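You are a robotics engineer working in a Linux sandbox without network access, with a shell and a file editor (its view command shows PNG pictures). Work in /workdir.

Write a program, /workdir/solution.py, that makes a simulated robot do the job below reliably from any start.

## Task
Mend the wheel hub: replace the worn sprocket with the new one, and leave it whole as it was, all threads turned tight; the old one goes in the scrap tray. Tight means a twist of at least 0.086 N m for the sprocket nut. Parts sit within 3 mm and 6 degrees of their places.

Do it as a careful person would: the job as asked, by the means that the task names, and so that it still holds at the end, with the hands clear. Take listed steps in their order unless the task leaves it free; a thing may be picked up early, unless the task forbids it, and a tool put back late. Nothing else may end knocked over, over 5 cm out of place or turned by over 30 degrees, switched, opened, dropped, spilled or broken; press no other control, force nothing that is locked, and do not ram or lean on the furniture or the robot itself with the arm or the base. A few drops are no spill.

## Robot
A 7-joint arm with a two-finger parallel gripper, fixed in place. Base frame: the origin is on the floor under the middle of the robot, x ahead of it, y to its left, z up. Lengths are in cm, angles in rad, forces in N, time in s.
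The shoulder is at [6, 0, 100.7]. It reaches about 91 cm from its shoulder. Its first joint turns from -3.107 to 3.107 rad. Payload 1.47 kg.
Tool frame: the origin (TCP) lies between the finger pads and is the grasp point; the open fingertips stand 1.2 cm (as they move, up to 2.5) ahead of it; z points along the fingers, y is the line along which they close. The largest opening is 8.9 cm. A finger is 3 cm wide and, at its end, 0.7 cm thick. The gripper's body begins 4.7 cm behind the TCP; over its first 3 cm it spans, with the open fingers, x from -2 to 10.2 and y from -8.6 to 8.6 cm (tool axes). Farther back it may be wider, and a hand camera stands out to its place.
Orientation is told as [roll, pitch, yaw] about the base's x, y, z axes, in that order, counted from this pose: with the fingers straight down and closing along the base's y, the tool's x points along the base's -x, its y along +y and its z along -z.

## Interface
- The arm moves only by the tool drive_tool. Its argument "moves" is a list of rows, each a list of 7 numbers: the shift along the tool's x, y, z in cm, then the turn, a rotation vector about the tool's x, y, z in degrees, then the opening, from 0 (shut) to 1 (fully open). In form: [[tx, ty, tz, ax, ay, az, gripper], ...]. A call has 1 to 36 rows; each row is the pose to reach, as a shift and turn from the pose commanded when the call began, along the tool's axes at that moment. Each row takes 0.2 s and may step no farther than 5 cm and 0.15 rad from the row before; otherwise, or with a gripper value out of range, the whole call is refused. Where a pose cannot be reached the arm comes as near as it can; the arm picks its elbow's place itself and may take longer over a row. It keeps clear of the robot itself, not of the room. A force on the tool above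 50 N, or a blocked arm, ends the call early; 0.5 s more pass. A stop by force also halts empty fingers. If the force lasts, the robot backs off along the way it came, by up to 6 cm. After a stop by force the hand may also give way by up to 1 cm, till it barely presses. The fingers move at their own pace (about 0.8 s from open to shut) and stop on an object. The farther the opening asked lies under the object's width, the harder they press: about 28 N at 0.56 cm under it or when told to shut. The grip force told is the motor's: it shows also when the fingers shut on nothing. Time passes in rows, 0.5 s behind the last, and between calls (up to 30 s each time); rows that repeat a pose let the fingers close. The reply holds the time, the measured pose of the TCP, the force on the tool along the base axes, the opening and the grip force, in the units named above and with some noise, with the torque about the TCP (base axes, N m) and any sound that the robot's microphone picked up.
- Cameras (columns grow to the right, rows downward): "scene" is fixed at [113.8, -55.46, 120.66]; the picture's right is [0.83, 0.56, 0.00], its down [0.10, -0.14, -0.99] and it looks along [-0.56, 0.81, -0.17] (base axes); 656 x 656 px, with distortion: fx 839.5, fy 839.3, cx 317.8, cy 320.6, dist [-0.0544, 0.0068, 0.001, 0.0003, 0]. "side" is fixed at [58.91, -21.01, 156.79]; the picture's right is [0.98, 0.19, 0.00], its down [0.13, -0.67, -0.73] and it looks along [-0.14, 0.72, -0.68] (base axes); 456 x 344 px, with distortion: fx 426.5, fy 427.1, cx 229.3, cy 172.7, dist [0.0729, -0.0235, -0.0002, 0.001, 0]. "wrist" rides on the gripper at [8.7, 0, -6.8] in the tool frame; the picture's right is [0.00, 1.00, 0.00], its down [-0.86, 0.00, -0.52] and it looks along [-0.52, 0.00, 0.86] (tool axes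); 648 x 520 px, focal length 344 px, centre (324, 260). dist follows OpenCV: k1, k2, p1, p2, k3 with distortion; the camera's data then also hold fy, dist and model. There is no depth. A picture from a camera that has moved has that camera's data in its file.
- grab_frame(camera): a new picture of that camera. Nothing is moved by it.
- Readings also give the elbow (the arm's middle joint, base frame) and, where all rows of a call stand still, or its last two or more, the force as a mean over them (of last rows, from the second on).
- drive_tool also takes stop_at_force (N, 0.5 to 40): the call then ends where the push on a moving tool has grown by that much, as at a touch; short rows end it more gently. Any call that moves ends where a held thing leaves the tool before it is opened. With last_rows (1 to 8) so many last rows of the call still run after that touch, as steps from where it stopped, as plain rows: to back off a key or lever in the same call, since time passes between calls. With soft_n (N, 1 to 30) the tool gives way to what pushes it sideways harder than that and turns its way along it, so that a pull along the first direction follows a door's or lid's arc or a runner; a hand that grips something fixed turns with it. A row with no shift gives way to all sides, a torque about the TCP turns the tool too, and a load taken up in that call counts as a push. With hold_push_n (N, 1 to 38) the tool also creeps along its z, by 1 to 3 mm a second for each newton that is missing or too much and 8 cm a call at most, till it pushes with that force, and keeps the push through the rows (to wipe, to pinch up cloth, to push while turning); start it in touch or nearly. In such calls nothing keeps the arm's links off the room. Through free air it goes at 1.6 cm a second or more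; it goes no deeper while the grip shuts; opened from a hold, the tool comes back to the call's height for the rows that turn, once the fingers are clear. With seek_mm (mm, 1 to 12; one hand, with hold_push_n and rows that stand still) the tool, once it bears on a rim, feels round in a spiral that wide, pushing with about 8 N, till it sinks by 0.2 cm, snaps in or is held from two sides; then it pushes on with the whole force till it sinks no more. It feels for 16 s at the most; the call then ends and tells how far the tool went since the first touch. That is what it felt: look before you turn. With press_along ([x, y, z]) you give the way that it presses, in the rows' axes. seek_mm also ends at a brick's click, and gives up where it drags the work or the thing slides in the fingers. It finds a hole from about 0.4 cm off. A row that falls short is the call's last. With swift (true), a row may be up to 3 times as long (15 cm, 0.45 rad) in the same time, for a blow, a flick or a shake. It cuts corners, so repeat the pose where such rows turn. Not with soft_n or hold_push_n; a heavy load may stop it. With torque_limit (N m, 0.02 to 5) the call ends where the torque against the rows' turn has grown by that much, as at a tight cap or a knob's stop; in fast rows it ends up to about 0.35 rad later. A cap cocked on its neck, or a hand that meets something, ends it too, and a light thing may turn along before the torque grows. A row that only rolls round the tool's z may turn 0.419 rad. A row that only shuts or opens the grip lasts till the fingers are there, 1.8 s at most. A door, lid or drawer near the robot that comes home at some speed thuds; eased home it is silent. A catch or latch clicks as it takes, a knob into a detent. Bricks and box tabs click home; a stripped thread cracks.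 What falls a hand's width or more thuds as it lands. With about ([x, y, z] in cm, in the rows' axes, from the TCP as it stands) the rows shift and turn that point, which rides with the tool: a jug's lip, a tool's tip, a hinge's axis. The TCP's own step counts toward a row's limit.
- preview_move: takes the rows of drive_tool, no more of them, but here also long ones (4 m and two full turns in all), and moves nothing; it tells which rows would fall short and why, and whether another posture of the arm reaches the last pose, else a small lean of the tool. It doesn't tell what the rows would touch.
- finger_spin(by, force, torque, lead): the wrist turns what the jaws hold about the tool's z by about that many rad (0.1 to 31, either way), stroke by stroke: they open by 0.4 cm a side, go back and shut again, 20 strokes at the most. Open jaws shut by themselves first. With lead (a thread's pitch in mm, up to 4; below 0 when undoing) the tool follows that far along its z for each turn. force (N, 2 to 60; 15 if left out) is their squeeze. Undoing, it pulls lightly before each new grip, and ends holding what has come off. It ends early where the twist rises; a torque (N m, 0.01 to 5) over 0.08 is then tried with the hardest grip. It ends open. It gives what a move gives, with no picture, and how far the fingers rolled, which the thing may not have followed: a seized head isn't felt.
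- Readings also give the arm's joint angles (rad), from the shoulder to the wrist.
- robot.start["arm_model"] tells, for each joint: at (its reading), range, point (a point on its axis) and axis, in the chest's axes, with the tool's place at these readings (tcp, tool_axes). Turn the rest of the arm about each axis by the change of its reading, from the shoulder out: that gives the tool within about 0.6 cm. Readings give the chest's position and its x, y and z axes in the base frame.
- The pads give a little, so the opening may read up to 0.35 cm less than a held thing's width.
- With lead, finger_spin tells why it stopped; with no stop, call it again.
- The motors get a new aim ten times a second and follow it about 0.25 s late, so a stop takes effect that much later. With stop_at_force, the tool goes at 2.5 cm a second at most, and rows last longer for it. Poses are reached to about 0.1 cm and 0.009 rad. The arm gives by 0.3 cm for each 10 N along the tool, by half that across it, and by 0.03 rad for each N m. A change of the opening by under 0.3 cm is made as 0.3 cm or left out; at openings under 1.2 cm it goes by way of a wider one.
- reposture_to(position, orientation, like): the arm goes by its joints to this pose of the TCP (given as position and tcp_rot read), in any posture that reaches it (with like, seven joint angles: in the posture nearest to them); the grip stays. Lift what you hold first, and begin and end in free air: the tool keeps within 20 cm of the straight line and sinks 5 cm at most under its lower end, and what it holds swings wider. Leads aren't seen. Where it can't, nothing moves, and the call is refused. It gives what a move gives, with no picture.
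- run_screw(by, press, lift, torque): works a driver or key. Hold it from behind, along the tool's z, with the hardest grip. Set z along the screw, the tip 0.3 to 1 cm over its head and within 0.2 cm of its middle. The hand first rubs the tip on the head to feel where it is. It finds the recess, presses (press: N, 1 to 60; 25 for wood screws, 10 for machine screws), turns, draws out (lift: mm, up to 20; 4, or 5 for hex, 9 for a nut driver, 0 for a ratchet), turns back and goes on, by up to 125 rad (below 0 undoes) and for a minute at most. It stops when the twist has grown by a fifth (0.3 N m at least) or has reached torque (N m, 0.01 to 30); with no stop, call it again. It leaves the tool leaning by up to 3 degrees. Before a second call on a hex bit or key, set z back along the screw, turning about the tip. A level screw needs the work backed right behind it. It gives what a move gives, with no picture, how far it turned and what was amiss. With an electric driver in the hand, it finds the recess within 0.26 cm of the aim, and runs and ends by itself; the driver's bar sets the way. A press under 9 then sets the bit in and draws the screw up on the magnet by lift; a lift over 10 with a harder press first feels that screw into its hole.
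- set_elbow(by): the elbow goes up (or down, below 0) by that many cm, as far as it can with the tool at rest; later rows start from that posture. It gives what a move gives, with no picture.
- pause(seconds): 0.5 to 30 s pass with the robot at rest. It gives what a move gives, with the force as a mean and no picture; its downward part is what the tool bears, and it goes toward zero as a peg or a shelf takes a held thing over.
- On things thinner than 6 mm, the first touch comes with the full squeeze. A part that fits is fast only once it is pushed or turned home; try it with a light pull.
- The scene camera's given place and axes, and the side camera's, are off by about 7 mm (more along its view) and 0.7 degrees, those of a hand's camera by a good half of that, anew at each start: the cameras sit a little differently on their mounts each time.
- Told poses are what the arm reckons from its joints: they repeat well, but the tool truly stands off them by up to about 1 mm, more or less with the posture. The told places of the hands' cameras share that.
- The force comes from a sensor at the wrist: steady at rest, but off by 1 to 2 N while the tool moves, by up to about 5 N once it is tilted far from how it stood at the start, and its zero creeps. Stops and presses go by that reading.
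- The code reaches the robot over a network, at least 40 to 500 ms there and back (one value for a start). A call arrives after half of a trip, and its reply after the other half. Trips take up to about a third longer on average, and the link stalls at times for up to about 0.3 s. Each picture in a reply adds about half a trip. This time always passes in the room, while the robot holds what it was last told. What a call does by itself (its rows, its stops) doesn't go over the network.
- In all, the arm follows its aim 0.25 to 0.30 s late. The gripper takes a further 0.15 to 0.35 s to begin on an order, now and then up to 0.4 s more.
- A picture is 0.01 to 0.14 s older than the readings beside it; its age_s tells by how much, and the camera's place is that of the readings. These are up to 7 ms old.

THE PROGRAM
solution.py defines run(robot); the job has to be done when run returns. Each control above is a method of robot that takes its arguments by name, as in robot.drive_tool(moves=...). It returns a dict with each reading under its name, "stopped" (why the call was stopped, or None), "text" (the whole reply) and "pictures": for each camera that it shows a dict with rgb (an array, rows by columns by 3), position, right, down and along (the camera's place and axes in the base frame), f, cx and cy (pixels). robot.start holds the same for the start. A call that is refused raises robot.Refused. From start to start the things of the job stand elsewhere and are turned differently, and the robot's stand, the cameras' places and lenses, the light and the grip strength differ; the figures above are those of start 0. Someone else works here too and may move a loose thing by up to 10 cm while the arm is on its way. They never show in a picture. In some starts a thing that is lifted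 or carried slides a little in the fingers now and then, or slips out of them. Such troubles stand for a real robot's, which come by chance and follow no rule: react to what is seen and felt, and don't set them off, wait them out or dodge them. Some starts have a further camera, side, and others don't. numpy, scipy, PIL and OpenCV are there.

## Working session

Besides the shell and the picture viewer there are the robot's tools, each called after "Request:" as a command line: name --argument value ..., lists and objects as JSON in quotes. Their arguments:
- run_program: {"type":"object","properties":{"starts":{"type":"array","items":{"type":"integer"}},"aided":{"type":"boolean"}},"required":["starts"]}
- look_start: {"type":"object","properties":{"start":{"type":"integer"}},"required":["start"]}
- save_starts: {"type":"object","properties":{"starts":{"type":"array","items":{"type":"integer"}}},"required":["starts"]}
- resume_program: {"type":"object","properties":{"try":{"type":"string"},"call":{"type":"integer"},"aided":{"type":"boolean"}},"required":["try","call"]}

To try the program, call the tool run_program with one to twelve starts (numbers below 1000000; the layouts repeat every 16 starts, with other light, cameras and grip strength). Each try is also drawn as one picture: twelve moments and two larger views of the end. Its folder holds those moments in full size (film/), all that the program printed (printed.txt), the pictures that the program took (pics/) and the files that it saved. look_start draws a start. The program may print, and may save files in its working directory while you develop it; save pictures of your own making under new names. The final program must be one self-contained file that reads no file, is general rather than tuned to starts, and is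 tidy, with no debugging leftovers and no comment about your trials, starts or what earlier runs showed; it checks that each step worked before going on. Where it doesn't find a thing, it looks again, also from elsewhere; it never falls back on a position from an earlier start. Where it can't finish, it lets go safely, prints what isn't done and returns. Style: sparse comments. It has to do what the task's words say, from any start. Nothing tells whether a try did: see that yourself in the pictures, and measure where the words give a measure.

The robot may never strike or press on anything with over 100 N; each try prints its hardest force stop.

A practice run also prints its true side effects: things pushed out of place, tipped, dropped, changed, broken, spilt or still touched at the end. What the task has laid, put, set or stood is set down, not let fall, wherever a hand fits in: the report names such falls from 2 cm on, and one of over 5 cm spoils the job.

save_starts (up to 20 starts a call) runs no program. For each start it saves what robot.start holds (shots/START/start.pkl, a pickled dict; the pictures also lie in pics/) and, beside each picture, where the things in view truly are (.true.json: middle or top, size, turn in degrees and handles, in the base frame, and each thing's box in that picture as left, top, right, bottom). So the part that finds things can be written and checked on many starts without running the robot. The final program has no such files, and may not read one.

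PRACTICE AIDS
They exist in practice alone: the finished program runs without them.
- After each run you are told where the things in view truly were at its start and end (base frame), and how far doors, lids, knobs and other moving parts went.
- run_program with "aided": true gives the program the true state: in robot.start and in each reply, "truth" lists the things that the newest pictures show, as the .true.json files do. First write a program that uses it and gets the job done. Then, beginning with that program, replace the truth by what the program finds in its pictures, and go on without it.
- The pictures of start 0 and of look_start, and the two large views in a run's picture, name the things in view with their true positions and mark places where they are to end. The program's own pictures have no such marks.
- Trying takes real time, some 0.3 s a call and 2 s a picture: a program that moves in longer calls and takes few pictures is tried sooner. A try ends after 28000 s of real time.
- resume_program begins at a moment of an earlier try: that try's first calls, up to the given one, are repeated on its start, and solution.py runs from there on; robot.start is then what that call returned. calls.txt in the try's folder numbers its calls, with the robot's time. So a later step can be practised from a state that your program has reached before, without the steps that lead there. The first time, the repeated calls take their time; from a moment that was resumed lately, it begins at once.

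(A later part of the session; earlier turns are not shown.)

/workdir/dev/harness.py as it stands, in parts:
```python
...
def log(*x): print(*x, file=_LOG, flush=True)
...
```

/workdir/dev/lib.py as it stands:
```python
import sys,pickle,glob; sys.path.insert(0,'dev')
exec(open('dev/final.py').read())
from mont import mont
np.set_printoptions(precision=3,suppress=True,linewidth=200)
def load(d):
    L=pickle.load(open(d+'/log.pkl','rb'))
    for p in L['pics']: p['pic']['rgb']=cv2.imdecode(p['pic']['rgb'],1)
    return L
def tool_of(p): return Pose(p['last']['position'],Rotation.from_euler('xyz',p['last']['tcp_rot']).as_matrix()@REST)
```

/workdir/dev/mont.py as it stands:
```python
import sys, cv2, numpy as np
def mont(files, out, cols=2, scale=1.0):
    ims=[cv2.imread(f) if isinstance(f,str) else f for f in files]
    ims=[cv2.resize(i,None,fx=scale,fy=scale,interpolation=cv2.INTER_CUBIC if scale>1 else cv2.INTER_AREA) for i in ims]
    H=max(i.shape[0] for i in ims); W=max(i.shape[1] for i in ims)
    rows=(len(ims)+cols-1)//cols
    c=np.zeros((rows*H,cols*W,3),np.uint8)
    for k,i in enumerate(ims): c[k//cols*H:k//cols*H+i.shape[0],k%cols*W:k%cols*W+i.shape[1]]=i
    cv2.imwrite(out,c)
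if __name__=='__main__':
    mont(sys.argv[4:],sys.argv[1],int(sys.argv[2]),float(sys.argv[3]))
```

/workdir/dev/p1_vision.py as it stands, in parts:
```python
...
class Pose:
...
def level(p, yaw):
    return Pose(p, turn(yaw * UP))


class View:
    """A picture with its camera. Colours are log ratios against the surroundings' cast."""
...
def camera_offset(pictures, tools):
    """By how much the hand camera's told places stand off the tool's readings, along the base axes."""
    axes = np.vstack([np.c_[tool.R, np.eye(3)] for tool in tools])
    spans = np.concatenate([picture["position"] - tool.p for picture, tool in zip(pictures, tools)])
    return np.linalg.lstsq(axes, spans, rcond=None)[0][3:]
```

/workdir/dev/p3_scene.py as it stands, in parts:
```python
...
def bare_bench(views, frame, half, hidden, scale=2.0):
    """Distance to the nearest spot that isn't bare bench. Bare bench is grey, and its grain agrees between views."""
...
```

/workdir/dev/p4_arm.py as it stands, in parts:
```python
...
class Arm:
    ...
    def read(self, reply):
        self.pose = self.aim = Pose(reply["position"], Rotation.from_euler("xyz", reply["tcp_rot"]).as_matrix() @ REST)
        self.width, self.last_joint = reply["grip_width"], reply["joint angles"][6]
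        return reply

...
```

```bash
cd /workdir; cat > dev/show.sh <<'E'
#!/bin/bash
# show.sh run from to [width]
awk -v a=$2 -v b=$3 '{ if ($1 ~ /^[0-9]+$/) n=$1; if (n>=a && n<=b) print }' runs/$1/log.txt | sed -e "s/{'stop_at_force': \([0-9.]*\)}/feel\1/; s/stopped in //; s/travel\/travel/travel/; s/\/move / /; s/sprocket nut/nut/g" | cut -c1-${4:-200}
E
chmod +x dev/show.sh; dev/show.sh 013_start204 108 262 190 | grep -v "spot_sprocket\|travel/"
```

```text
 108 deliver/f/pick_sprocket t=864.1 p=[58.35, 29.38, 90.27] r=[0.007, -0.002, -2.36] F=[-0.2, 0.7, 0.2] Tz=-0.02 w=8.88 j7=-0.185 feel3   
 109 f/pick_sprocket/grasp/jaws t=866.7 p=[58.35, 29.37, 90.29] r=[0.007, -0.002, -2.362] F=[-0.48, 0.51, 0.99] Tz=-0.02 w=8.24 j7=-0.183    
 110 f/pick_sprocket/shift t=869.9 p=[58.33, 29.34, 92.49] r=[0.007, -0.001, -2.36] F=[-0.1, 0.6, -5.4] Tz=-0.02 w=8.24 j7=-0.19 feel15   
     == pick_sprocket (worn) -> None
 111 PIC#23 carry/f/held_sprocket/look
        TRUTH worn sprocket [58.3, 29.3, 91.7] y-45.0 t0
         fit_sprocket (Pose([58.318 29.328 91.964], yaw 44.7, tilt 0.1), 0.62)
         fit_sprocket (Pose([58.318 29.326 91.962], yaw 44.7, tilt 0.1), 0.63)
         fit_sprocket (Pose([58.318 29.329 91.964], yaw 44.7, tilt 0.1), 0.63)
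     == held_sprocket () -> Pose([-0.017 -0.002  0.528], yaw 0.1, tilt 0.3)
 115 PIC#24 deliver/f/lay_in_tray/look
        TRUTH worn sprocket [38.6, 39.9, 87.7] y-45.0 t0
         match_tray (0.47, Pose([38.837 41.379 82.991], yaw 36.0, tilt 0.0))
 116 PIC#25 lay_in_tray/f/held_sprocket/look
         fit_sprocket (Pose([38.638 39.915 88.005], yaw 44.9, tilt 0.2), 0.68)
         fit_sprocket (Pose([38.638 39.916 88.006], yaw 44.9, tilt 0.2), 0.68)
         fit_sprocket (Pose([38.638 39.914 88.004], yaw 44.9, tilt 0.2), 0.68)
     == held_sprocket () -> Pose([0.003 0.034 0.495], yaw 0.2, tilt 0.3)
 117 lay_in_tray/lower/shift t=880.2 p=[38.65, 39.91, 82.26] r=[0.007, -0.002, -2.354] F=[-0.2, 0.6, -5.1] Tz=-0.02 w=8.24 j7=0.232 feel4   
 118 lay_in_tray/lower/shift t=882.3 p=[38.64, 39.93, 81.9] r=[0.003, -0.002, -2.354] F=[0.0, 0.6, -4.5] Tz=-0.03 w=8.24 j7=0.23 feel4   STOP row 8: TOUCH
     == lay_in_tray () -> True
 119 scrap_worn/deliver/jaws t=884.5 p=[38.64, 39.93, 81.9] r=[0.003, -0.002, -2.354] F=[-0.26, 0.48, -0.38] Tz=-0.02 w=8.88 j7=0.23    
 120 scrap_worn/deliver/shift t=886.4 p=[38.59, 39.92, 85.88] r=[0.003, -0.002, -2.354] F=[-0.3, 0.6, 0.1] Tz=-0.03 w=8.88 j7=0.202    
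 122 PIC#26 find_sprocket/lookouts/look_at/look
        TRUTH worn sprocket [38.7, 39.9, 80.7] y-45.0 t0
 124 PIC#27 f/find_sprocket/look_at/look
         fit_sprocket (Pose([38.683 39.951 81.014], yaw 45.1, tilt 0.2), 0.74)
     == find_sprocket (worn) -> Pose([38.683 39.951 81.014], yaw 45.1, tilt 0.2)
 126 PIC#28 find_tray/lookouts/look_at/look
         match_tray (0.77, Pose([38.587 40.129 82.991], yaw -45.0, tilt 0.0))
     == worn_in_tray () -> True
 128 PIC#29 find_sprocket/lookouts/look_at/look
 130 PIC#30 f/find_sprocket/look_at/look
         fit_sprocket (Pose([52.653 54.146 81.822], yaw -0.1, tilt 0.7), 0.77)
     == find_sprocket (new) -> Pose([52.653 54.146 81.822], yaw -0.1, tilt 0.7)
 134 PIC#31 deliver/f/pick_sprocket/look
         fit_sprocket (Pose([52.651 54.138 81.762], yaw 89.9, tilt 0.2), 0.77)
 135 f/pick_sprocket/reach t=903.3 p=[52.65, 54.18, 83.76] r=[0.0, 0.04, -1.573] F=[-0.4, 0.6, 0.2] Tz=-0.01 w=8.88 j7=-0.599    
 136 deliver/f/pick_sprocket t=906.2 p=[52.71, 54.18, 82.46] r=[0.003, 0.04, -1.574] F=[-0.7, 0.2, 2.8] Tz=-0.04 w=8.92 j7=-0.593 feel3   
 137 f/pick_sprocket/grasp/jaws t=908.8 p=[52.77, 54.19, 82.69] r=[0.002, 0.04, -1.576] F=[-0.4, 0.26, 5.24] Tz=0.0 w=8.28 j7=-0.597    
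 138 f/pick_sprocket/shift t=912.0 p=[52.71, 54.2, 84.46] r=[-0.004, 0.037, -1.576] F=[-0.5, 0.2, -5.3] Tz=-0.02 w=8.28 j7=-0.604 feel15   
     == pick_sprocket (new) -> None
 139 PIC#32 carry/f/held_sprocket/look
        TRUTH new sprocket [52.7, 54.2, 83.2] y0.0 t0; sprocket rest [52.6, 54.1, 80.6] y-45.0 t0
         fit_sprocket (Pose([52.718 54.166 83.619], yaw 89.5, tilt 4.1), 0.32)
         fit_sprocket (Pose([52.718 54.165 83.618], yaw 89.5, tilt 4.1), 0.32)
         fit_sprocket (Pose([52.706 54.207 83.503], yaw 89.6, tilt 0.4), 0.69)
     == held_sprocket () -> Pose([-0.029 -0.001  0.956], yaw 0.1, tilt 2.3)
 143 PIC#33 seat_on_hub/f/held_sprocket/look
        TRUTH new sprocket [58.4, 29.4, 92.0] y-45.0 t0
         fit_sprocket (Pose([58.44  29.393 92.255], yaw 45.2, tilt 0.2), 0.66)
         fit_sprocket (Pose([58.441 29.394 92.256], yaw 45.2, tilt 0.2), 0.68)
         fit_sprocket (Pose([58.442 29.394 92.257], yaw 45.2, tilt 0.2), 0.68)
     == held_sprocket () -> Pose([ 0.006 -0.003  0.955], yaw 0.1, tilt 2.2)
 144 f/seat_on_hub/reach t=918.8 p=[58.3, 29.35, 92.62] r=[0.0, 0.042, -2.36] F=[-0.4, 0.4, -5.2] Tz=-0.01 w=8.28 j7=-0.185    
 145 seat_on_hub/lower/shift t=924.0 p=[58.29, 29.35, 90.75] r=[0.002, 0.04, -2.36] F=[-0.3, 0.4, -4.2] Tz=0.0 w=8.28 j7=-0.18 feel4   STOP row 23: TOUCH
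     == seat_on_hub () -> True
 146 mount_new/deliver/jaws t=926.4 p=[58.29, 29.34, 90.75] r=[0.002, 0.04, -2.36] F=[-0.38, 0.37, -0.52] Tz=-0.03 w=8.88 j7=-0.18    
 147 mount_new/deliver/shift t=928.2 p=[58.33, 29.34, 94.76] r=[0.002, 0.04, -2.358] F=[-0.3, 0.4, 0.0] Tz=-0.01 w=8.88 j7=-0.188    
 150 PIC#34 find_sprocket/lookouts/look_at/look
        TRUTH new sprocket [58.4, 29.4, 89.5] y-45.0 t0
 152 PIC#35 f/find_sprocket/look_at/look
         fit_sprocket (Pose([58.35  29.372 89.774], yaw 44.6, tilt 0.3), 0.81)
     == find_sprocket (new) -> Pose([58.35  29.372 89.774], yaw 44.6, tilt 0.3)
     == new_on_hub () -> True
 154 PIC#36 find_nut/lookouts/look_at/look
         match_nuts ((0.82, [62.717 12.392 80.991], 0.24), (0.81, [66.302 13.822 80.991], 0.20), (0.80, [70.011 16.311 80.991], -0.04))
         match_nuts ()
     == find_nut (0) -> ([62.717 12.392 80.991], 0.24)
 156 PIC#37 f/pick_nut/nut_below/look
         match_nuts ((0.82, [62.667 12.409 80.991], 0.23))
 157 f/pick_nut/reach t=938.9 p=[62.65, 12.46, 83.99] r=[-0.002, -0.002, -2.9] F=[-0.2, 0.3, 0.5] Tz=0.0 w=2.72 j7=0.028    
 158 f/pick_nut/reach t=939.9 p=[62.64, 12.46, 83.99] r=[-0.002, -0.002, -2.9] F=[-0.1, 0.4, 0.5] Tz=0.0 w=2.72 j7=0.028    
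 159 f/pick_nut/reach t=940.9 p=[62.66, 12.43, 83.99] r=[0.007, 0.002, -2.911] F=[-0.2, 0.4, 0.4] Tz=-0.01 w=2.72 j7=0.044    
 160 pick_nut/lower/shift t=943.1 p=[62.7, 12.45, 82.67] r=[0.007, 0.0, -2.91] F=[-0.2, 0.4, 0.3] Tz=0.0 w=2.72 j7=0.045 feel3.0   
 161 f/pick_nut/grasp/jaws t=945.8 p=[62.7, 12.44, 82.69] r=[0.005, 0.009, -2.909] F=[-0.27, 0.36, 0.49] Tz=0.0 w=1.32 j7=0.044    
 162 PIC#38 f/pick_nut/nut_below/look
         match_nuts ((0.71, [62.648 12.413 80.991], 0.28))
     == pick_nut (0) -> [-0.072  0.006  1.698]
 166 PIC#39 fit_nut/f/start_nut/look
        TRUTH nut [58.3, 33.5, 92.0] y-109.0 t1
         match_nuts ((0.80, [58.332 33.511 92.432], -1.35))
 167 f/start_nut/reach t=953.1 p=[58.29, 33.54, 93.81] r=[-0.002, 0.0, -1.368] F=[0.0, 0.4, 0.1] Tz=-0.02 w=1.32 j7=-1.063    
 168 start_nut/lower/shift t=955.2 p=[58.32, 33.52, 93.27] r=[-0.002, 0.002, -1.368] F=[-0.1, 0.3, 0.6] Tz=0.0 w=1.32 j7=-1.063 feel3.0   STOP row 8: TOUCH
 169 fit_nut/f/start_nut/press t=957.4 p=[58.31, 33.52, 93.26] r=[0.004, 0.002, -1.368] F=[-1.9, -1.04, 6.95] Tz=0.0 w=1.32 j7=-1.061 {'hold_push_n': 8, 'soft_n': 2}   
 170 f/start_nut/shift t=959.8 p=[58.31, 33.52, 93.27] r=[0.002, 0.002, -1.368] F=[3.3, 2.6, -1.0] Tz=-0.01 w=1.32 j7=-1.061 feel5   
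 171 PIC#40 fit_nut/f/start_nut/look
        TRUTH nut [58.3, 33.5, 91.1] y-109.0 t0
         match_nuts ((0.86, [58.326 33.488 91.572], -1.34))
 172 f/start_nut/reach t=961.1 p=[58.23, 33.48, 93.87] r=[-0.007, 0.0, -1.377] F=[-0.2, 0.4, 0.1] Tz=-0.01 w=1.32 j7=-1.056    
 173 f/start_nut/reach t=962.2 p=[58.32, 33.51, 93.9] r=[-0.007, 0.0, -1.377] F=[-0.2, 0.4, 0.1] Tz=-0.01 w=1.32 j7=-1.056    
 174 f/start_nut/reach t=963.2 p=[58.31, 33.5, 93.83] r=[0.002, 0.002, -1.377] F=[-0.1, 0.4, 0.3] Tz=-0.01 w=1.32 j7=-1.056    
 175 f/start_nut/reach t=964.2 p=[58.31, 33.51, 93.81] r=[0.002, 0.002, -1.377] F=[0.0, 0.4, 0.3] Tz=-0.01 w=1.32 j7=-1.056    
 176 f/start_nut/reach t=965.2 p=[58.28, 33.54, 93.77] r=[0.003, -0.007, -1.368] F=[0.0, 0.5, 0.3] Tz=-0.01 w=1.32 j7=-1.058    
 177 start_nut/lower/shift t=967.7 p=[58.3, 33.53, 93.28] r=[0.003, -0.007, -1.368] F=[0.0, 0.3, 0.8] Tz=-0.02 w=1.32 j7=-1.056 feel3.0   STOP row 9: TOUCH
 178 fit_nut/f/start_nut/press t=973.1 p=[58.28, 33.49, 93.25] r=[0.019, 0.009, -1.37] F=[-1.31, -0.71, 7.57] Tz=-0.03 w=1.32 j7=-1.059 {'hold_push_n': 8, 'seek_mm': 3} {'the tool went since
 179 f/start_nut/shift t=975.5 p=[58.23, 33.47, 93.96] r=[0.019, 0.009, -1.37] F=[-0.1, 0.6, 0.1] Tz=-0.02 w=1.32 j7=-1.061 feel5   
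 180 PIC#41 fit_nut/f/start_nut/look
        TRUTH nut [58.3, 33.5, 91.8] y-109.0 t0
         match_nuts ((0.87, [58.288 33.48  92.262], -1.37))
 181 f/start_nut/reach t=976.7 p=[58.27, 33.54, 93.83] r=[0.002, 0.003, -1.37] F=[-0.3, 0.5, 0.2] Tz=-0.01 w=1.32 j7=-1.063    
 182 f/start_nut/reach t=977.7 p=[58.38, 33.57, 93.79] r=[-0.004, -0.007, -1.37] F=[-0.2, 0.5, 0.1] Tz=-0.01 w=1.32 j7=-1.059    
 183 f/start_nut/reach t=978.7 p=[58.25, 33.51, 93.8] r=[0.002, 0.003, -1.377] F=[-0.2, 0.5, 0.2] Tz=-0.01 w=1.32 j7=-1.054    
 184 f/start_nut/reach t=979.8 p=[58.4, 33.59, 93.77] r=[-0.005, 0.002, -1.368] F=[-0.2, 0.4, 0.2] Tz=-0.01 w=1.32 j7=-1.065    
 185 f/start_nut/reach t=980.8 p=[58.39, 33.57, 93.79] r=[-0.005, 0.002, -1.37] F=[-0.2, 0.4, 0.2] Tz=0.0 w=1.32 j7=-1.065    
 186 start_nut/lower/shift t=982.6 p=[58.31, 33.53, 93.27] r=[-0.002, -0.002, -1.374] F=[-0.2, 0.4, 0.3] Tz=0.0 w=1.32 j7=-1.056 feel3.0   STOP row 6: TOUCH
 187 fit_nut/f/start_nut/press t=988.5 p=[58.27, 33.5, 93.23] r=[0.017, 0.009, -1.372] F=[-1.15, -0.42, 7.46] Tz=-0.01 w=1.32 j7=-1.058 {'hold_push_n': 8, 'seek_mm': 5} {'the tool went since
 188 f/start_nut/shift t=991.0 p=[58.25, 33.55, 94.0] r=[0.017, 0.009, -1.372] F=[-0.1, 0.6, 0.0] Tz=0.0 w=1.32 j7=-1.059 feel5   
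     == start_nut (0, [-0.072  0.006  1.698]) -> False
 192 set_nut_down/lower/shift t=998.8 p=[62.56, 12.37, 83.4] r=[0.003, 0.0, -2.923] F=[-0.1, 0.5, 0.4] Tz=-0.01 w=1.32 j7=0.049 feel3.0   
 193 set_nut_down/lower/shift t=1001.8 p=[62.58, 12.4, 82.71] r=[0.003, 0.0, -2.923] F=[-0.3, 0.5, 1.1] Tz=-0.01 w=1.32 j7=0.051 feel3.0   STOP row 12: TOUCH
 194 fit_nut/f/set_nut_down/jaws t=1004.2 p=[62.58, 12.4, 82.71] r=[0.003, 0.0, -2.923] F=[-0.05, 0.54, 0.39] Tz=-0.01 w=2.64 j7=0.051    
 195 f/set_nut_down/shift t=1005.8 p=[62.52, 12.37, 85.71] r=[0.003, 0.0, -2.923] F=[-0.1, 0.6, 0.2] Tz=-0.02 w=2.64 j7=0.045    
 196 PIC#42 f/set_nut_down/nut_below/look
        TRUTH nut [62.5, 12.4, 80.5] y162.0 t0
         match_nuts ((0.80, [62.556 12.37  80.991], 0.18))
     == set_nut_down (0) -> True
 198 PIC#43 find_nut/lookouts/look_at/look
         match_nuts ((0.84, [62.566 12.378 80.991], 0.23), (0.82, [66.29  13.83  80.991], 0.19), (0.79, [69.999 16.333 80.991], -0.05))
         match_nuts ()
     == find_nut (0) -> ([62.566 12.378 80.991], 0.23)
 200 PIC#44 f/pick_nut/nut_below/look
         match_nuts ((0.86, [62.563 12.373 80.991], 0.19))
 201 f/pick_nut/reach t=1011.2 p=[62.53, 12.32, 83.96] r=[-0.002, -0.004, -2.92] F=[-0.2, 0.7, 0.4] Tz=0.0 w=2.68 j7=0.035    
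 202 f/pick_nut/reach t=1012.2 p=[62.65, 12.37, 83.99] r=[-0.004, -0.002, -2.92] F=[-0.3, 0.5, 0.5] Tz=0.0 w=2.68 j7=0.037    
 203 f/pick_nut/reach t=1013.2 p=[62.59, 12.48, 83.97] r=[0.005, 0.0, -2.911] F=[-0.3, 0.5, 0.3] Tz=-0.01 w=2.68 j7=0.038    
 204 f/pick_nut/reach t=1014.3 p=[62.52, 12.34, 83.98] r=[0.005, 0.0, -2.911] F=[-0.1, 0.6, 0.2] Tz=-0.01 w=2.68 j7=0.035    
 205 f/pick_nut/reach t=1015.3 p=[62.54, 12.34, 83.99] r=[-0.004, -0.002, -2.92] F=[-0.2, 0.5, 0.3] Tz=-0.01 w=2.68 j7=0.035    
 206 pick_nut/lower/shift t=1017.5 p=[62.53, 12.38, 82.8] r=[-0.004, -0.004, -2.92] F=[0.0, 0.5, 0.3] Tz=-0.01 w=2.68 j7=0.038 feel3.0   
 207 f/pick_nut/grasp/jaws t=1020.1 p=[62.53, 12.38, 82.8] r=[-0.004, -0.004, -2.92] F=[-0.06, 0.55, 0.32] Tz=-0.01 w=1.28 j7=0.038    
 208 PIC#45 f/pick_nut/nut_below/look
         match_nuts ((0.68, [62.493 12.398 80.991], 0.27))
     == pick_nut (0) -> [-0.025 -0.019  1.809]
 212 PIC#46 fit_nut/f/start_nut/look
        TRUTH nut [58.3, 33.5, 91.9] y-108.0 t0
         match_nuts ((0.85, [58.33  33.511 92.371], -1.37))
 213 f/start_nut/reach t=1027.5 p=[58.37, 33.42, 93.88] r=[0.0, 0.0, -1.369] F=[-0.1, 0.5, 0.1] Tz=-0.01 w=1.28 j7=-1.068    
 214 f/start_nut/reach t=1028.5 p=[58.28, 33.54, 93.88] r=[0.0, 0.0, -1.369] F=[-0.1, 0.5, 0.2] Tz=-0.01 w=1.28 j7=-1.066    
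 215 f/start_nut/reach t=1029.5 p=[58.29, 33.52, 93.87] r=[0.0, 0.0, -1.377] F=[-0.1, 0.5, 0.2] Tz=0.0 w=1.28 j7=-1.058    
 216 f/start_nut/reach t=1030.5 p=[58.29, 33.53, 93.88] r=[0.0, 0.0, -1.377] F=[-0.2, 0.5, 0.2] Tz=0.0 w=1.28 j7=-1.058    
 217 f/start_nut/reach t=1031.5 p=[58.37, 33.46, 93.96] r=[0.0, 0.0, -1.368] F=[-0.2, 0.5, 0.2] Tz=0.0 w=1.28 j7=-1.068    
 218 start_nut/lower/shift t=1033.6 p=[58.31, 33.47, 93.36] r=[0.0, 0.0, -1.368] F=[-0.5, 0.4, 0.4] Tz=0.0 w=1.28 j7=-1.066 feel3.0   STOP row 8: TOUCH
 219 fit_nut/f/start_nut/press t=1035.8 p=[58.3, 33.46, 93.35] r=[0.005, 0.002, -1.368] F=[-2.8, -1.42, 6.86] Tz=0.0 w=1.28 j7=-1.065 {'hold_push_n': 8, 'soft_n': 2}   
 220 f/start_nut/shift t=1038.2 p=[58.3, 33.46, 93.35] r=[0.003, 0.002, -1.368] F=[3.1, 2.6, -1.0] Tz=0.0 w=1.28 j7=-1.066 feel5   
 221 PIC#47 fit_nut/f/start_nut/look
         match_nuts ((0.86, [58.329 33.466 91.541], -1.33))
 222 f/start_nut/reach t=1039.4 p=[58.18, 33.4, 94.01] r=[0.0, 0.0, -1.379] F=[-0.3, 0.4, 0.4] Tz=0.0 w=1.28 j7=-1.059    
 223 f/start_nut/reach t=1040.4 p=[58.44, 33.51, 93.94] r=[0.002, 0.001, -1.368] F=[-0.2, 0.6, 0.3] Tz=0.0 w=1.28 j7=-1.068    
 224 f/start_nut/reach t=1041.4 p=[58.44, 33.5, 93.94] r=[0.002, 0.001, -1.37] F=[-0.2, 0.5, 0.4] Tz=0.0 w=1.28 j7=-1.068    
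 225 f/start_nut/reach t=1042.4 p=[58.44, 33.5, 93.94] r=[0.002, 0.001, -1.37] F=[-0.2, 0.5, 0.1] Tz=0.0 w=1.28 j7=-1.068    
 226 f/start_nut/reach t=1043.5 p=[58.39, 33.59, 93.87] r=[-0.007, -0.002, -1.37] F=[-0.1, 0.5, 0.3] Tz=-0.01 w=1.28 j7=-1.066    
 227 start_nut/lower/shift t=1045.4 p=[58.34, 33.51, 93.36] r=[-0.007, -0.002, -1.37] F=[-1.4, -0.5, 1.3] Tz=0.01 w=1.28 j7=-1.066 feel3.0   STOP row 7: TOUCH
 228 fit_nut/f/start_nut/press t=1050.2 p=[58.29, 33.47, 93.33] r=[0.019, 0.011, -1.37] F=[-1.28, -0.51, 7.16] Tz=-0.01 w=1.32 j7=-1.065 {'hold_push_n': 8, 'seek_mm': 3} {'the tool went sinc
 229 f/start_nut/shift t=1051.7 p=[58.3, 33.47, 93.33] r=[0.014, 0.007, -1.37] F=[0.2, 0.4, -0.3] Tz=0.0 w=1.28 j7=-1.065 feel5   STOP row 5: TOUCH
     == start_nut (0, [-0.025 -0.019  1.809]) -> True
 230 fit_nut/f/run_down/spin t=1115.0 p=[58.27, 33.49, 92.99] r=[-0.009, -0.031, 0.887] F=[-0.44, 0.72, 0.14] Tz=-0.01 w=2.12 j7=2.744 {'by': 31, 'torque': 0.11, 'lead': 1.25} {'fingers roll
 231 fit_nut/f/run_down/spin t=1175.4 p=[58.28, 33.49, 92.67] r=[-0.011, -0.031, 0.887] F=[-0.2, 0.81, 0.22] Tz=-0.01 w=2.12 j7=2.745 {'by': 31, 'torque': 0.11, 'lead': 1.25} {'fingers rolle
 232 fit_nut/f/run_down/spin t=1199.4 p=[58.26, 33.45, 92.62] r=[-0.028, 0.017, 2.616] F=[-0.26, 0.71, 0.15] Tz=-0.01 w=2.12 j7=1.108 {'by': 31, 'torque': 0.11, 'lead': 1.25} {'fingers rolle
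     == run_down () -> True
 233 fit_nuts/fit_nut/jaws t=1201.8 p=[58.26, 33.45, 92.62] r=[-0.028, 0.017, 2.616] F=[-0.25, 0.71, 0.13] Tz=-0.01 w=2.64 j7=1.108    
 234 fit_nuts/fit_nut/shift t=1203.8 p=[58.26, 33.43, 95.13] r=[-0.03, 0.017, 2.616] F=[-0.3, 0.6, 0.0] Tz=-0.02 w=2.64 j7=1.108    
 236 PIC#48 find_nut/lookouts/look_at/look
         match_nuts ((0.85, [72.824 19.463 80.991], 0.03), (0.81, [66.262 13.851 80.991], 0.23), (0.80, [69.971 16.312 80.991], -0.02))
         match_nuts ()
     == find_nut (2) -> ([69.971 16.312 80.991], -0.02)
 239 PIC#49 f/pick_nut/nut_below/look
        TRUTH nut [76.5, 16.9, 80.5] y142.0 t0
         match_nuts ()
 242 PIC#50 find_nut/lookouts/look_at/look
        TRUTH nut [77.5, 17.0, 80.5] y142.0 t0
         match_nuts ((0.84, [72.824 19.462 80.991], 0.03), (0.81, [66.252 13.845 80.991], 0.25), (0.72, [77.543 16.979 80.991], -0.16))
         match_nuts ()
     == find_nut (2) -> ([77.543 16.979 80.991], -0.16)
 245 PIC#51 f/pick_nut/nut_below/look
         match_nuts ((0.92, [77.547 16.988 80.991], -0.14))
 246 f/pick_nut/reach t=1220.5 p=[77.44, 16.94, 84.3] r=[0.058, -0.009, -1.211] F=[-0.6, 0.7, -0.6] Tz=-0.01 w=2.6 j7=-1.646   {'out of reach, approached as far as the arm can': 'row 1 (row 
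 247 f/pick_nut/reach t=1221.3 p=[77.41, 16.94, 84.28] r=[0.058, -0.009, -1.211] F=[-0.1, 0.6, 0.0] Tz=0.0 w=2.6 j7=-1.646   {'out of reach, approached as far as the arm can': 'row 1 (row 1:
 248 f/pick_nut/reach t=1222.1 p=[77.41, 16.94, 84.28] r=[0.058, -0.009, -1.211] F=[-0.1, 0.7, -0.1] Tz=0.0 w=2.6 j7=-1.646   {'out of reach, approached as far as the arm can': 'row 1 (row 1
 249 f/pick_nut/reach t=1222.9 p=[77.41, 16.94, 84.28] r=[0.058, -0.009, -1.211] F=[-0.1, 0.7, 0.0] Tz=0.0 w=2.6 j7=-1.646   {'out of reach, approached as far as the arm can': 'row 1 (row 1:
 250 f/pick_nut/reach t=1223.7 p=[77.41, 16.94, 84.28] r=[0.058, -0.009, -1.211] F=[-0.1, 0.7, -0.2] Tz=0.0 w=2.6 j7=-1.646   {'out of reach, approached as far as the arm can': 'row 1 (row 1
 251 pick_nut/lower/shift t=1226.1 p=[77.42, 16.91, 82.69] r=[0.058, -0.009, -1.211] F=[-0.2, 0.7, 0.3] Tz=-0.01 w=2.6 j7=-1.641 feel3.0   
 252 f/pick_nut/grasp/jaws t=1228.5 p=[77.43, 16.9, 82.71] r=[0.058, -0.009, -1.211] F=[-0.21, 0.65, 0.27] Tz=-0.01 w=1.32 j7=-1.641    
 253 PIC#52 f/pick_nut/nut_below/look
        TRUTH nut [77.5, 17.0, 80.6] y141.0 t3
         match_nuts ((0.88, [77.574 16.951 80.991], -0.16))
     == pick_nut (2) -> [0.012 0.053 1.725]
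     !! start_nut (2,) Slipped()
 255 fit_nuts/jaws t=1233.1 p=[77.42, 16.92, 95.28] r=[0.185, -0.026, -1.213] F=[-0.49, 0.57, 0.01] Tz=-0.02 w=2.68 j7=-1.646    
 256 fit_nuts/shift t=1234.3 p=[77.44, 16.96, 98.32] r=[0.187, -0.026, -1.213] F=[-0.4, 0.6, 0.0] Tz=-0.04 w=2.68 j7=-1.656    
     !! find_nut (2,) Stuck("the arm can't get to where it has to")
     !! pick_nut (2,) Stuck("the arm can't get to where it has to")
 262 withdraw/rise t=1241.3 p=[76.61, 16.71, 104.84] r=[0.265, 0.115, -1.78] F=[-0.6, 0.6, -0.3] Tz=-0.04 w=8.88 j7=-1.115    
wall 1119.7219715118408 cpu 13.123006091 hub Pose([58.337 29.379 89.791], yaw 44.9, tilt 0.0) parking [array([62.57 , 12.399, 79.991]), array([66.485, 13.892, 79.991]), array([69.933, 16.273
```

View /workdir/runs/013_start204/film.png

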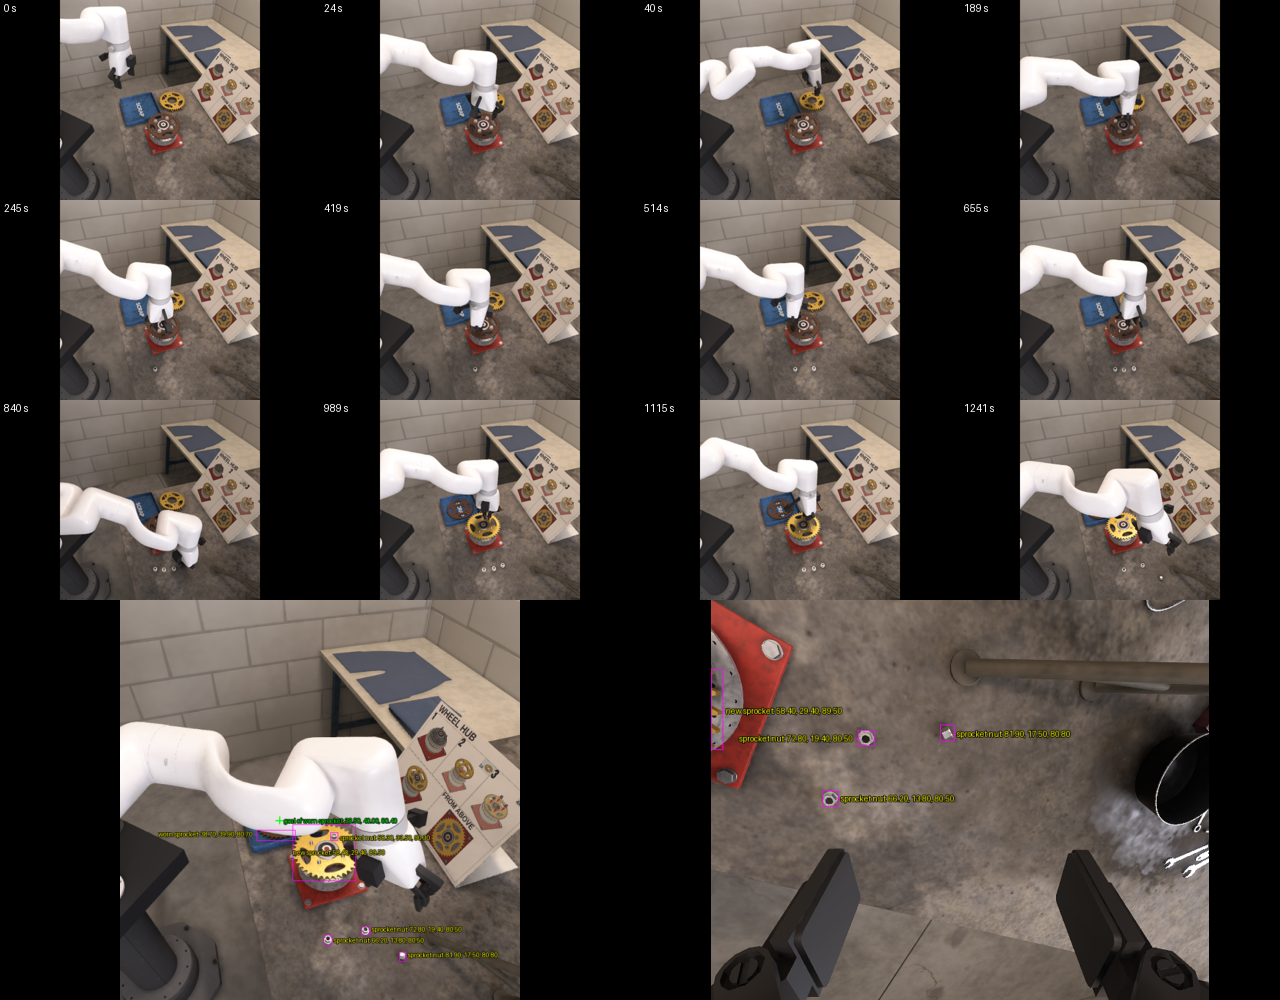

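```bash
cd /workdir; sed -n '250,258p' runs/013_start204/calls.txt | cut -c1-400; grep -n "^ 25[4-9]\|^ 26" runs/013_start204/log.txt | cut -c1-420; for s in 205 206 207; do echo == $s; grep "==\|!!" runs/013_start$s/log.txt | grep -v "straddle\|unscrew\|set_nut_down.*True\|find_" | cut -c1-110; tail -2 runs/013_start$s/log.txt | cut -c1-400; done
```

```text
250 1223.7 s drive_tool
251 1226.1 s drive_tool
252 1228.5 s drive_tool
253 1228.6 s grab_frame
254 1230.7 s drive_tool
255 1233.1 s drive_tool
256 1234.3 s drive_tool
257 1235.9 s drive_tool
258 1236.7 s drive_tool
400: 254 travel/travel/rise/move t=1230.7 p=[77.42, 16.91, 95.26] r=[0.185, -0.026, -1.213] F=[-0.4, 0.6, 0.0] Tz=-0.03 w=0.0 j7=-1.646    STOP stopped in row 6: the held thing left the tool
402: 255 fit_nuts/jaws t=1233.1 p=[77.42, 16.92, 95.28] r=[0.185, -0.026, -1.213] F=[-0.49, 0.57, 0.01] Tz=-0.02 w=2.68 j7=-1.646    
403: 256 fit_nuts/shift/move t=1234.3 p=[77.44, 16.96, 98.32] r=[0.187, -0.026, -1.213] F=[-0.4, 0.6, 0.0] Tz=-0.04 w=2.68 j7=-1.656    
404: 257 travel/travel/reach/move t=1235.9 p=[77.25, 16.88, 97.95] r=[0.167, -0.007, -1.372] F=[-0.4, 0.5, 0.2] Tz=-0.01 w=8.88 j7=-1.513   {'out of reach, approached as far as the arm can': 'row 2 (row 2: the arm is stretched; short by 0.2 cm and 0.052 rad)'} 
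405: 258 travel/travel/reach/move t=1236.7 p=[77.15, 16.85, 97.91] r=[0.165, 0.002, -1.424] F=[-0.4, 0.7, 0.3] Tz=-0.03 w=8.88 j7=-1.475   {'out of reach, approached as far as the arm can': 'row 1 (row 1: the arm is stretched; short by 0.1 cm and 0.052 rad)'} 
406: 259 travel/travel/reach/move t=1237.8 p=[76.97, 16.77, 97.61] r=[0.152, 0.015, -1.534] F=[-0.1, 0.5, -0.4] Tz=-0.02 w=8.88 j7=-1.368   {'out of reach, approached as far as the arm can': 'row 2 (row 2: the arm is stretched; short by 0.2 cm and 0.105 rad)'} 
407: 260 travel/travel/reach/move t=1238.8 p=[76.83, 16.76, 97.39] r=[0.14, 0.038, -1.686] F=[-0.2, 0.6, -0.2] Tz=-0.01 w=8.88 j7=-1.216   {'out of reach, approached as far as the arm can': 'row 2 (row 2: the arm is stretched; short by 0.2 cm and 0.052 rad)'} 
408: 261 travel/travel/reach/move t=1239.8 p=[76.65, 16.79, 97.21] r=[0.128, 0.052, -1.792] F=[-0.1, 0.6, -0.1] Tz=-0.02 w=8.88 j7=-1.115   {'out of reach, approached as far as the arm can': 'row 2 (row 2: the arm is stretched; short by 0.3 cm and 0.105 rad)'} 
411: 262 withdraw/rise/move t=1241.3 p=[76.61, 16.71, 104.84] r=[0.265, 0.115, -1.78] F=[-0.6, 0.6, -0.3] Tz=-0.04 w=8.88 j7=-1.115    
== 205
     == pick_sprocket (worn) -> None
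     == held_sprocket () -> Pose([-0.051  0.028  0.503], yaw 0.0, tilt 0.2)
     == held_sprocket () -> Pose([-0.039  0.015  0.501], yaw 0.1, tilt 0.2)
     == lay_in_tray () -> True
     == worn_in_tray () -> True
     == pick_sprocket (new) -> None
     == held_sprocket () -> Pose([-0.045  0.005  0.943], yaw 0.0, tilt 1.8)
     == held_sprocket () -> Pose([-0.023 -0.036  0.918], yaw 0.1, tilt 1.8)
     == seat_on_hub () -> True
     == new_on_hub () -> True
     == pick_nut (0) -> [-0.087  0.021  1.751]
     == start_nut (0, [-0.087  0.021  1.751]) -> True
     == run_down () -> True
     == pick_nut (2) -> [-0.015  0.027  1.791]
     == start_nut (2, [-0.015  0.027  1.791]) -> True
     == run_down () -> True
     == pick_nut (1) -> [-0.078 -0.007  1.751]
     == start_nut (1, [-0.078 -0.007  1.751]) -> True
     == run_down () -> True
     == pick_nut (3) -> [-0.064  0.021  1.801]
     == start_nut (3, [-0.064  0.021  1.801]) -> True
     == run_down () -> True
     == worn_in_tray () -> True
     == new_on_hub () -> True
 337 withdraw/rise/move t=1873.8 p=[61.9, 25.73, 104.87] r=[0.002, 0.0, -2.712] F=[-0.3, -1.0, 0.0] Tz=0.01 w=8.89 j7=0.056    
wall 1643.767067193985 cpu 14.802815405 hub Pose([61.873 25.779 89.799], yaw 45.0, tilt 0.0) parking [array([62.484,  8.29 , 79.999]), array([66.624,  8.936, 79.999]), array([70.491, 10.548, 79.999]), array([73.865, 13.033, 79.999])]
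== 206
     == pick_sprocket (worn) -> None
     == held_sprocket () -> Pose([0.012 0.029 0.5  ], yaw -0.1, tilt 0.2)
     == held_sprocket () -> Pose([0.001 0.059 0.518], yaw -0.1, tilt 0.2)
     == lay_in_tray () -> True
     == worn_in_tray () -> True
     == pick_sprocket (new) -> None
     == held_sprocket () -> Pose([0.012 0.025 0.875], yaw -0.1, tilt 0.2)
     == held_sprocket () -> Pose([0.008 0.06  0.874], yaw -0.1, tilt 0.1)
     == seat_on_hub () -> True
     == new_on_hub () -> True
     == pick_nut (0) -> [-0.05   0.032  1.733]
     == start_nut (0, [-0.05   0.032  1.733]) -> True
     == run_down () -> True
     == pick_nut (2) -> [-0.039  0.054  1.712]
     == start_nut (2, [-0.039  0.054  1.712]) -> True
     == run_down () -> True
     == pick_nut (1) -> [0.004 0.03  1.762]
     == start_nut (1, [0.004 0.03  1.762]) -> False
     == pick_nut (1) -> [-0.006  0.052  1.793]
     == start_nut (1, [-0.006  0.052  1.793]) -> True
     == run_down () -> True
     == pick_nut (3) -> [-0.061  0.039  1.753]
     == start_nut (3, [-0.061  0.039  1.753]) -> True
     == run_down () -> True
     == worn_in_tray () -> True
     == new_on_hub () -> True
 316 withdraw/rise/move t=1770.9 p=[46.98, -15.53, 104.88] r=[0.0, -0.002, 2.777] F=[-0.6, -1.1, -0.7] Tz=-0.01 w=8.88 j7=0.021    
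wall 1551.2317593097687 cpu 15.283097058 hub Pose([ 46.977 -15.518  89.838], yaw 0.1, tilt 0.0) parking [array([ 34.389, -27.675,  80.038]), array([ 37.639, -30.319,  80.038]), array([ 41.425, -32.114,  80.038]), array([ 45.529, -32.958,  80.038])]
== 207
     == pick_sprocket (worn) -> None
     == held_sprocket () -> Pose([-0.003  0.012  0.553], yaw -0.4, tilt 0.0)
     == held_sprocket () -> Pose([0.055 0.009 0.491], yaw -0.4, tilt 0.1)
     == lay_in_tray () -> True
     == worn_in_tray () -> True
     == pick_sprocket (new) -> None
     == held_sprocket () -> Pose([0.061 0.041 0.917], yaw -0.4, tilt 0.1)
     == held_sprocket () -> Pose([0.011 0.007 1.205], yaw -0.4, tilt 0.0)
     == seat_on_hub () -> True
     == new_on_hub () -> True
     == pick_nut (0) -> [-0.044 -0.012  1.787]
     == start_nut (0, [-0.044 -0.012  1.787]) -> True
     == run_down () -> True
     == pick_nut (2) -> [-0.051 -0.012  1.757]
     == start_nut (2, [-0.051 -0.012  1.757]) -> True
     == run_down () -> True
     == pick_nut (1) -> [-0.056  0.006  1.738]
     == start_nut (1, [-0.056  0.006  1.738]) -> True
     == run_down () -> True
     == pick_nut (3) -> [-0.05   0.012  1.787]
     == start_nut (3, [-0.05   0.012  1.787]) -> True
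     == run_down () -> True
     == worn_in_tray () -> True
     == new_on_hub () -> True
 298 withdraw/rise/move t=1774.5 p=[25.5, 47.03, 104.88] r=[0.004, -0.002, -1.961] F=[-0.3, 0.6, 0.7] Tz=-0.01 w=8.88 j7=0.068    
wall 1536.8585171699524 cpu 15.259901929 hub Pose([25.517 47.058 89.843], yaw 0.6, tilt 0.0) parking [array([38.106, 34.902, 80.043]), array([40.635, 38.242, 80.043]), array([42.297, 42.088, 80.043]), array([42.997, 46.219, 80.043])]
```

```bash
cd /workdir; grep -h "run_down/spin\|tighten_nuts/spin" runs/013_start20[567]/log.txt | sed -e "s/{'by': //; s/'torque'//; s/'lead': 1.25}//; s/F=.*Tz/Tz/; s/fit_nut.f.run_down//" | cut -c1-190; grep -c . runs/013_start206/log.txt
```

```text
 197 /spin t=1083.9 p=[61.84, 29.87, 92.87] r=[-0.012, -0.016, 0.796] Tz=0.02 w=2.11 j7=2.74 31, : 0.11,  {'fingers rolled': 19.722}  
 198 /spin t=1143.5 p=[61.86, 29.87, 92.56] r=[-0.009, -0.017, 0.789] Tz=0.03 w=2.11 j7=2.744 31, : 0.11,  {'fingers rolled': 15.708}  
 199 /spin t=1166.7 p=[61.85, 29.87, 92.51] r=[-0.011, 0.016, 2.59] Tz=0.03 w=2.11 j7=1.049 31, : 0.11,  {'fingers rolled': 2.321}  STOP the twist at the wrist rose to the torque asked for
 233 /spin t=1284.3 p=[61.94, 21.7, 92.89] r=[0.011, 0.003, 0.693] Tz=0.01 w=2.11 j7=2.723 31, : 0.11,  {'fingers rolled': 19.722}  
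 234 /spin t=1344.1 p=[61.95, 21.72, 92.61] r=[0.003, -0.007, 0.689] Tz=0.03 w=2.11 j7=2.728 31, : 0.11,  {'fingers rolled': 15.708}  
 235 /spin t=1367.9 p=[61.87, 21.69, 92.61] r=[-0.007, -0.004, 2.079] Tz=0.01 w=2.11 j7=1.407 31, : 0.11,  {'fingers rolled': 2.321}  STOP the twist at the wrist rose to the torque asked for
 263 /spin t=1480.4 p=[57.69, 25.71, 92.94] r=[-0.007, -0.021, 0.784] Tz=0.02 w=2.11 j7=2.768 31, : 0.11,  {'fingers rolled': 19.722}  
 264 /spin t=1540.8 p=[57.69, 25.73, 92.66] r=[-0.012, -0.026, 0.775] Tz=0.01 w=2.11 j7=2.779 31, : 0.11,  {'fingers rolled': 15.708}  
 265 /spin t=1565.1 p=[57.72, 25.8, 92.64] r=[-0.021, 0.004, 2.23] Tz=0.01 w=2.11 j7=1.375 31, : 0.11,  {'fingers rolled': 2.321}  STOP the twist at the wrist rose to the torque asked for
 294 /spin t=1680.8 p=[65.98, 25.76, 92.98] r=[0.007, -0.002, 0.717] Tz=0.02 w=2.11 j7=2.714 31, : 0.11,  {'fingers rolled': 19.722}  
 295 /spin t=1740.8 p=[66.05, 25.78, 92.71] r=[0.011, -0.009, 0.702] Tz=0.01 w=2.11 j7=2.723 31, : 0.11,  {'fingers rolled': 15.708}  
 296 /spin t=1764.1 p=[65.97, 25.79, 92.64] r=[-0.012, -0.003, 2.458] Tz=0.01 w=2.11 j7=1.07 31, : 0.11,  {'fingers rolled': 2.321}  STOP the twist at the wrist rose to the torque asked for
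 303 tighten_nuts/spin t=1788.7 p=[61.89, 29.94, 92.69] r=[0.002, 0.004, -1.775] Tz=0.02 w=2.11 j7=-0.771 4, : 0.15,  {'fingers rolled': 0.017}  STOP the twist at the wrist rose to the torqu
 310 tighten_nuts/spin t=1810.8 p=[61.88, 21.68, 92.62] r=[-0.002, -0.002, -2.201] Tz=0.01 w=2.11 j7=-0.501 4, : 0.15,  {'fingers rolled': 0.017}  STOP the twist at the wrist rose to the tor
 317 tighten_nuts/spin t=1832.8 p=[57.8, 25.81, 92.69] r=[0.0, -0.003, -2.033] Tz=0.0 w=2.11 j7=-0.564 4, : 0.15,  {'fingers rolled': 0.017}  STOP the twist at the wrist rose to the torque a
 324 tighten_nuts/spin t=1854.7 p=[65.98, 25.78, 92.72] r=[0.002, -0.001, -1.869] Tz=0.01 w=2.11 j7=-0.775 4, : 0.15,  {'fingers rolled': 0.017}  STOP the twist at the wrist rose to the torq
 182 /spin t=1013.9 p=[49.89, -12.63, 92.93] r=[0.009, 0.0, 0.221] Tz=0.03 w=2.12 j7=2.63 31, : 0.11,  {'fingers rolled': 19.548}  
 183 /spin t=1074.1 p=[49.9, -12.6, 92.6] r=[0.002, -0.004, 0.214] Tz=0.02 w=2.12 j7=2.642 31, : 0.11,  {'fingers rolled': 15.708}  
 184 /spin t=1098.0 p=[49.89, -12.68, 92.5] r=[-0.003, -0.007, 1.772] Tz=0.01 w=2.12 j7=1.08 31, : 0.11,  {'fingers rolled': 2.304}  STOP the twist at the wrist rose to the torque asked for
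 206 /spin t=1193.3 p=[44.04, -18.39, 92.95] r=[-0.004, -0.012, 0.047] Tz=0.03 w=2.12 j7=2.649 31, : 0.11,  {'fingers rolled': 19.548}  
 207 /spin t=1253.5 p=[44.0, -18.37, 92.59] r=[-0.011, -0.005, 0.044] Tz=0.02 w=2.12 j7=2.663 31, : 0.11,  {'fingers rolled': 15.708}  
 208 /spin t=1277.2 p=[44.08, -18.35, 92.49] r=[-0.004, 0.007, 1.613] Tz=0.02 w=2.12 j7=1.103 31, : 0.11,  {'fingers rolled': 2.304}  STOP the twist at the wrist rose to the torque asked for
 250 /spin t=1403.9 p=[44.15, -12.58, 92.84] r=[0.003, -0.005, 0.176] Tz=0.01 w=2.12 j7=2.628 31, : 0.11,  {'fingers rolled': 19.548}  
 251 /spin t=1463.5 p=[44.06, -12.59, 92.5] r=[0.0, -0.011, 0.168] Tz=0.0 w=2.12 j7=2.635 31, : 0.11,  {'fingers rolled': 15.708}  
 252 /spin t=1487.4 p=[44.06, -12.54, 92.46] r=[-0.004, -0.007, 1.703] Tz=0.01 w=2.12 j7=1.119 31, : 0.11,  {'fingers rolled': 2.304}  STOP the twist at the wrist rose to the torque asked fo
 272 /spin t=1581.6 p=[49.86, -18.38, 92.9] r=[-0.002, -0.007, 0.098] Tz=0.01 w=2.12 j7=2.634 31, : 0.11,  {'fingers rolled': 19.548}  
 273 /spin t=1641.6 p=[49.8, -18.37, 92.52] r=[-0.009, 0.002, 0.089] Tz=0.0 w=2.12 j7=2.648 31, : 0.11,  {'fingers rolled': 15.708}  
 274 /spin t=1665.2 p=[49.91, -18.43, 92.47] r=[0.002, 0.007, 1.624] Tz=0.0 w=2.12 j7=1.114 31, : 0.11,  {'fingers rolled': 2.321}  STOP the twist at the wrist rose to the torque asked for
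 282 tighten_nuts/spin t=1690.1 p=[49.84, -12.63, 92.66] r=[-0.002, -0.005, -2.534] Tz=0.01 w=2.12 j7=-0.887 4, : 0.15,  {'fingers rolled': 0.017}  STOP the twist at the wrist rose to the to
 289 tighten_nuts/spin t=1711.3 p=[44.04, -18.41, 92.71] r=[0.0, -0.002, -2.749] Tz=0.01 w=2.12 j7=-0.815 4, : 0.15,  {'fingers rolled': 0.017}  STOP the twist at the wrist rose to the torqu
 296 tighten_nuts/spin t=1732.3 p=[44.06, -12.59, 92.71] r=[0.0, -0.002, -2.566] Tz=0.0 w=2.12 j7=-0.862 4, : 0.15,  {'fingers rolled': 0.017}  STOP the twist at the wrist rose to the torque
 303 tighten_nuts/spin t=1753.7 p=[49.94, -18.36, 92.72] r=[0.0, 0.0, -2.634] Tz=0.01 w=2.12 j7=-0.918 4, : 0.15,  {'fingers rolled': 0.017}  STOP the twist at the wrist rose to the torque a
 178 /spin t=1042.8 p=[28.36, 49.94, 92.99] r=[-0.016, -0.005, 1.655] Tz=-0.01 w=2.12 j7=2.69 31, : 0.11,  {'fingers rolled': 19.548}  
 179 /spin t=1102.3 p=[28.37, 49.86, 92.73] r=[-0.005, -0.003, 1.647] Tz=-0.02 w=2.12 j7=2.686 31, : 0.11,  {'fingers rolled': 15.708}  
 180 /spin t=1126.2 p=[28.39, 49.93, 92.69] r=[-0.003, 0.007, -3.082] Tz=-0.02 w=2.12 j7=1.18 31, : 0.11,  {'fingers rolled': 2.339}  STOP the twist at the wrist rose to the torque asked for
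 202 /spin t=1222.4 p=[22.57, 44.15, 92.99] r=[-0.003, -0.01, 1.705] Tz=0.0 w=2.12 j7=2.667 31, : 0.11,  {'fingers rolled': 19.548}  
 203 /spin t=1299.5 p=[22.59, 44.12, 92.58] r=[-0.012, 0.003, -3.028] Tz=0.0 w=2.12 j7=1.119 31, : 0.11,  {'fingers rolled': 17.977}  STOP the twist at the wrist rose to the torque asked for
 231 /spin t=1403.2 p=[22.57, 49.96, 92.94] r=[-0.01, -0.016, 1.75] Tz=0.0 w=2.12 j7=2.695 31, : 0.11,  {'fingers rolled': 19.548}  
 232 /spin t=1463.9 p=[22.57, 49.93, 92.6] r=[-0.011, -0.014, 1.745] Tz=0.0 w=2.12 j7=2.702 31, : 0.11,  {'fingers rolled': 15.708}  
 233 /spin t=1487.3 p=[22.55, 49.91, 92.59] r=[-0.016, 0.012, -2.986] Tz=0.0 w=2.12 j7=1.185 31, : 0.11,  {'fingers rolled': 2.339}  STOP the twist at the wrist rose to the torque asked for
 254 /spin t=1581.8 p=[28.37, 44.17, 93.08] r=[-0.012, 0.01, 1.602] Tz=0.0 w=2.12 j7=2.7 31, : 0.11,  {'fingers rolled': 19.548}  
 255 /spin t=1641.5 p=[28.37, 44.2, 92.83] r=[-0.007, 0.016, 1.593] Tz=0.0 w=2.12 j7=2.705 31, : 0.11,  {'fingers rolled': 15.708}  
 256 /spin t=1665.5 p=[28.35, 44.19, 92.76] r=[0.014, 0.007, 3.128] Tz=-0.01 w=2.04 j7=1.183 31, : 0.11,  {'fingers rolled': 2.321}  STOP the twist at the wrist rose to the torque asked for
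 264 tighten_nuts/spin t=1691.1 p=[28.4, 49.98, 92.68] r=[0.0, -0.002, -1.108] Tz=0.0 w=2.12 j7=-0.719 4, : 0.15,  {'fingers rolled': 0.017}  STOP the twist at the wrist rose to the torque a
 271 tighten_nuts/spin t=1712.9 p=[22.62, 44.15, 92.69] r=[-0.003, 0.002, -1.028] Tz=0.0 w=2.16 j7=-0.866 4, : 0.15,  {'fingers rolled': 0.035}  STOP the twist at the wrist rose to the torqu
 278 tighten_nuts/spin t=1734.3 p=[22.56, 49.97, 92.71] r=[0.002, 0.0, -1.022] Tz=0.0 w=2.16 j7=-0.717 4, : 0.15,  {'fingers rolled': 0.017}  STOP the twist at the wrist rose to the torque a
 285 tighten_nuts/spin t=1755.7 p=[28.39, 44.19, 92.68] r=[-0.002, -0.002, -1.162] Tz=0.0 w=2.12 j7=-0.792 4, : 0.15,  {'fingers rolled': 0.017}  STOP the twist at the wrist rose to the torq
497
```

```bash
cd /workdir; cat > dev/t_x.py <<'E'
exec(open('dev/lib.py').read())
ims=[]
for d in sorted(glob.glob('runs/013_*')):
    L=load(d); P=[p for p in L['pics'] if 'measure_hub' in p['where']]
    off=camera_offset([p['pic'] for p in P],[tool_of(p) for p in P])
    hub=Pose(*L['hub']); views=[View({**p['pic'],'position':p['pic']['position']-off},L['mount'],L['cast']) for p in P]
    fr=level(hub.p-[0,0,9.8],0)
    r=bare_bench(views,fr,40,15)
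    ims.append(cv2.resize(cv2.applyColorMap((np.clip(r/12,0,1)*255).astype(np.uint8),cv2.COLORMAP_JET)[::-1],None,fx=3,fy=3,interpolation=0))
L=load('runs/013_start204'); 
ims2=[L['pics'][k]['pic']['rgb'][:,:,::-1] for k in (30,31,24,33)]
mont(ims,'pics/a.png',4,1); mont(ims2,'pics/b.png',2,1.3)
E
python3 dev/t_x.py
```

```text
(no output)
```

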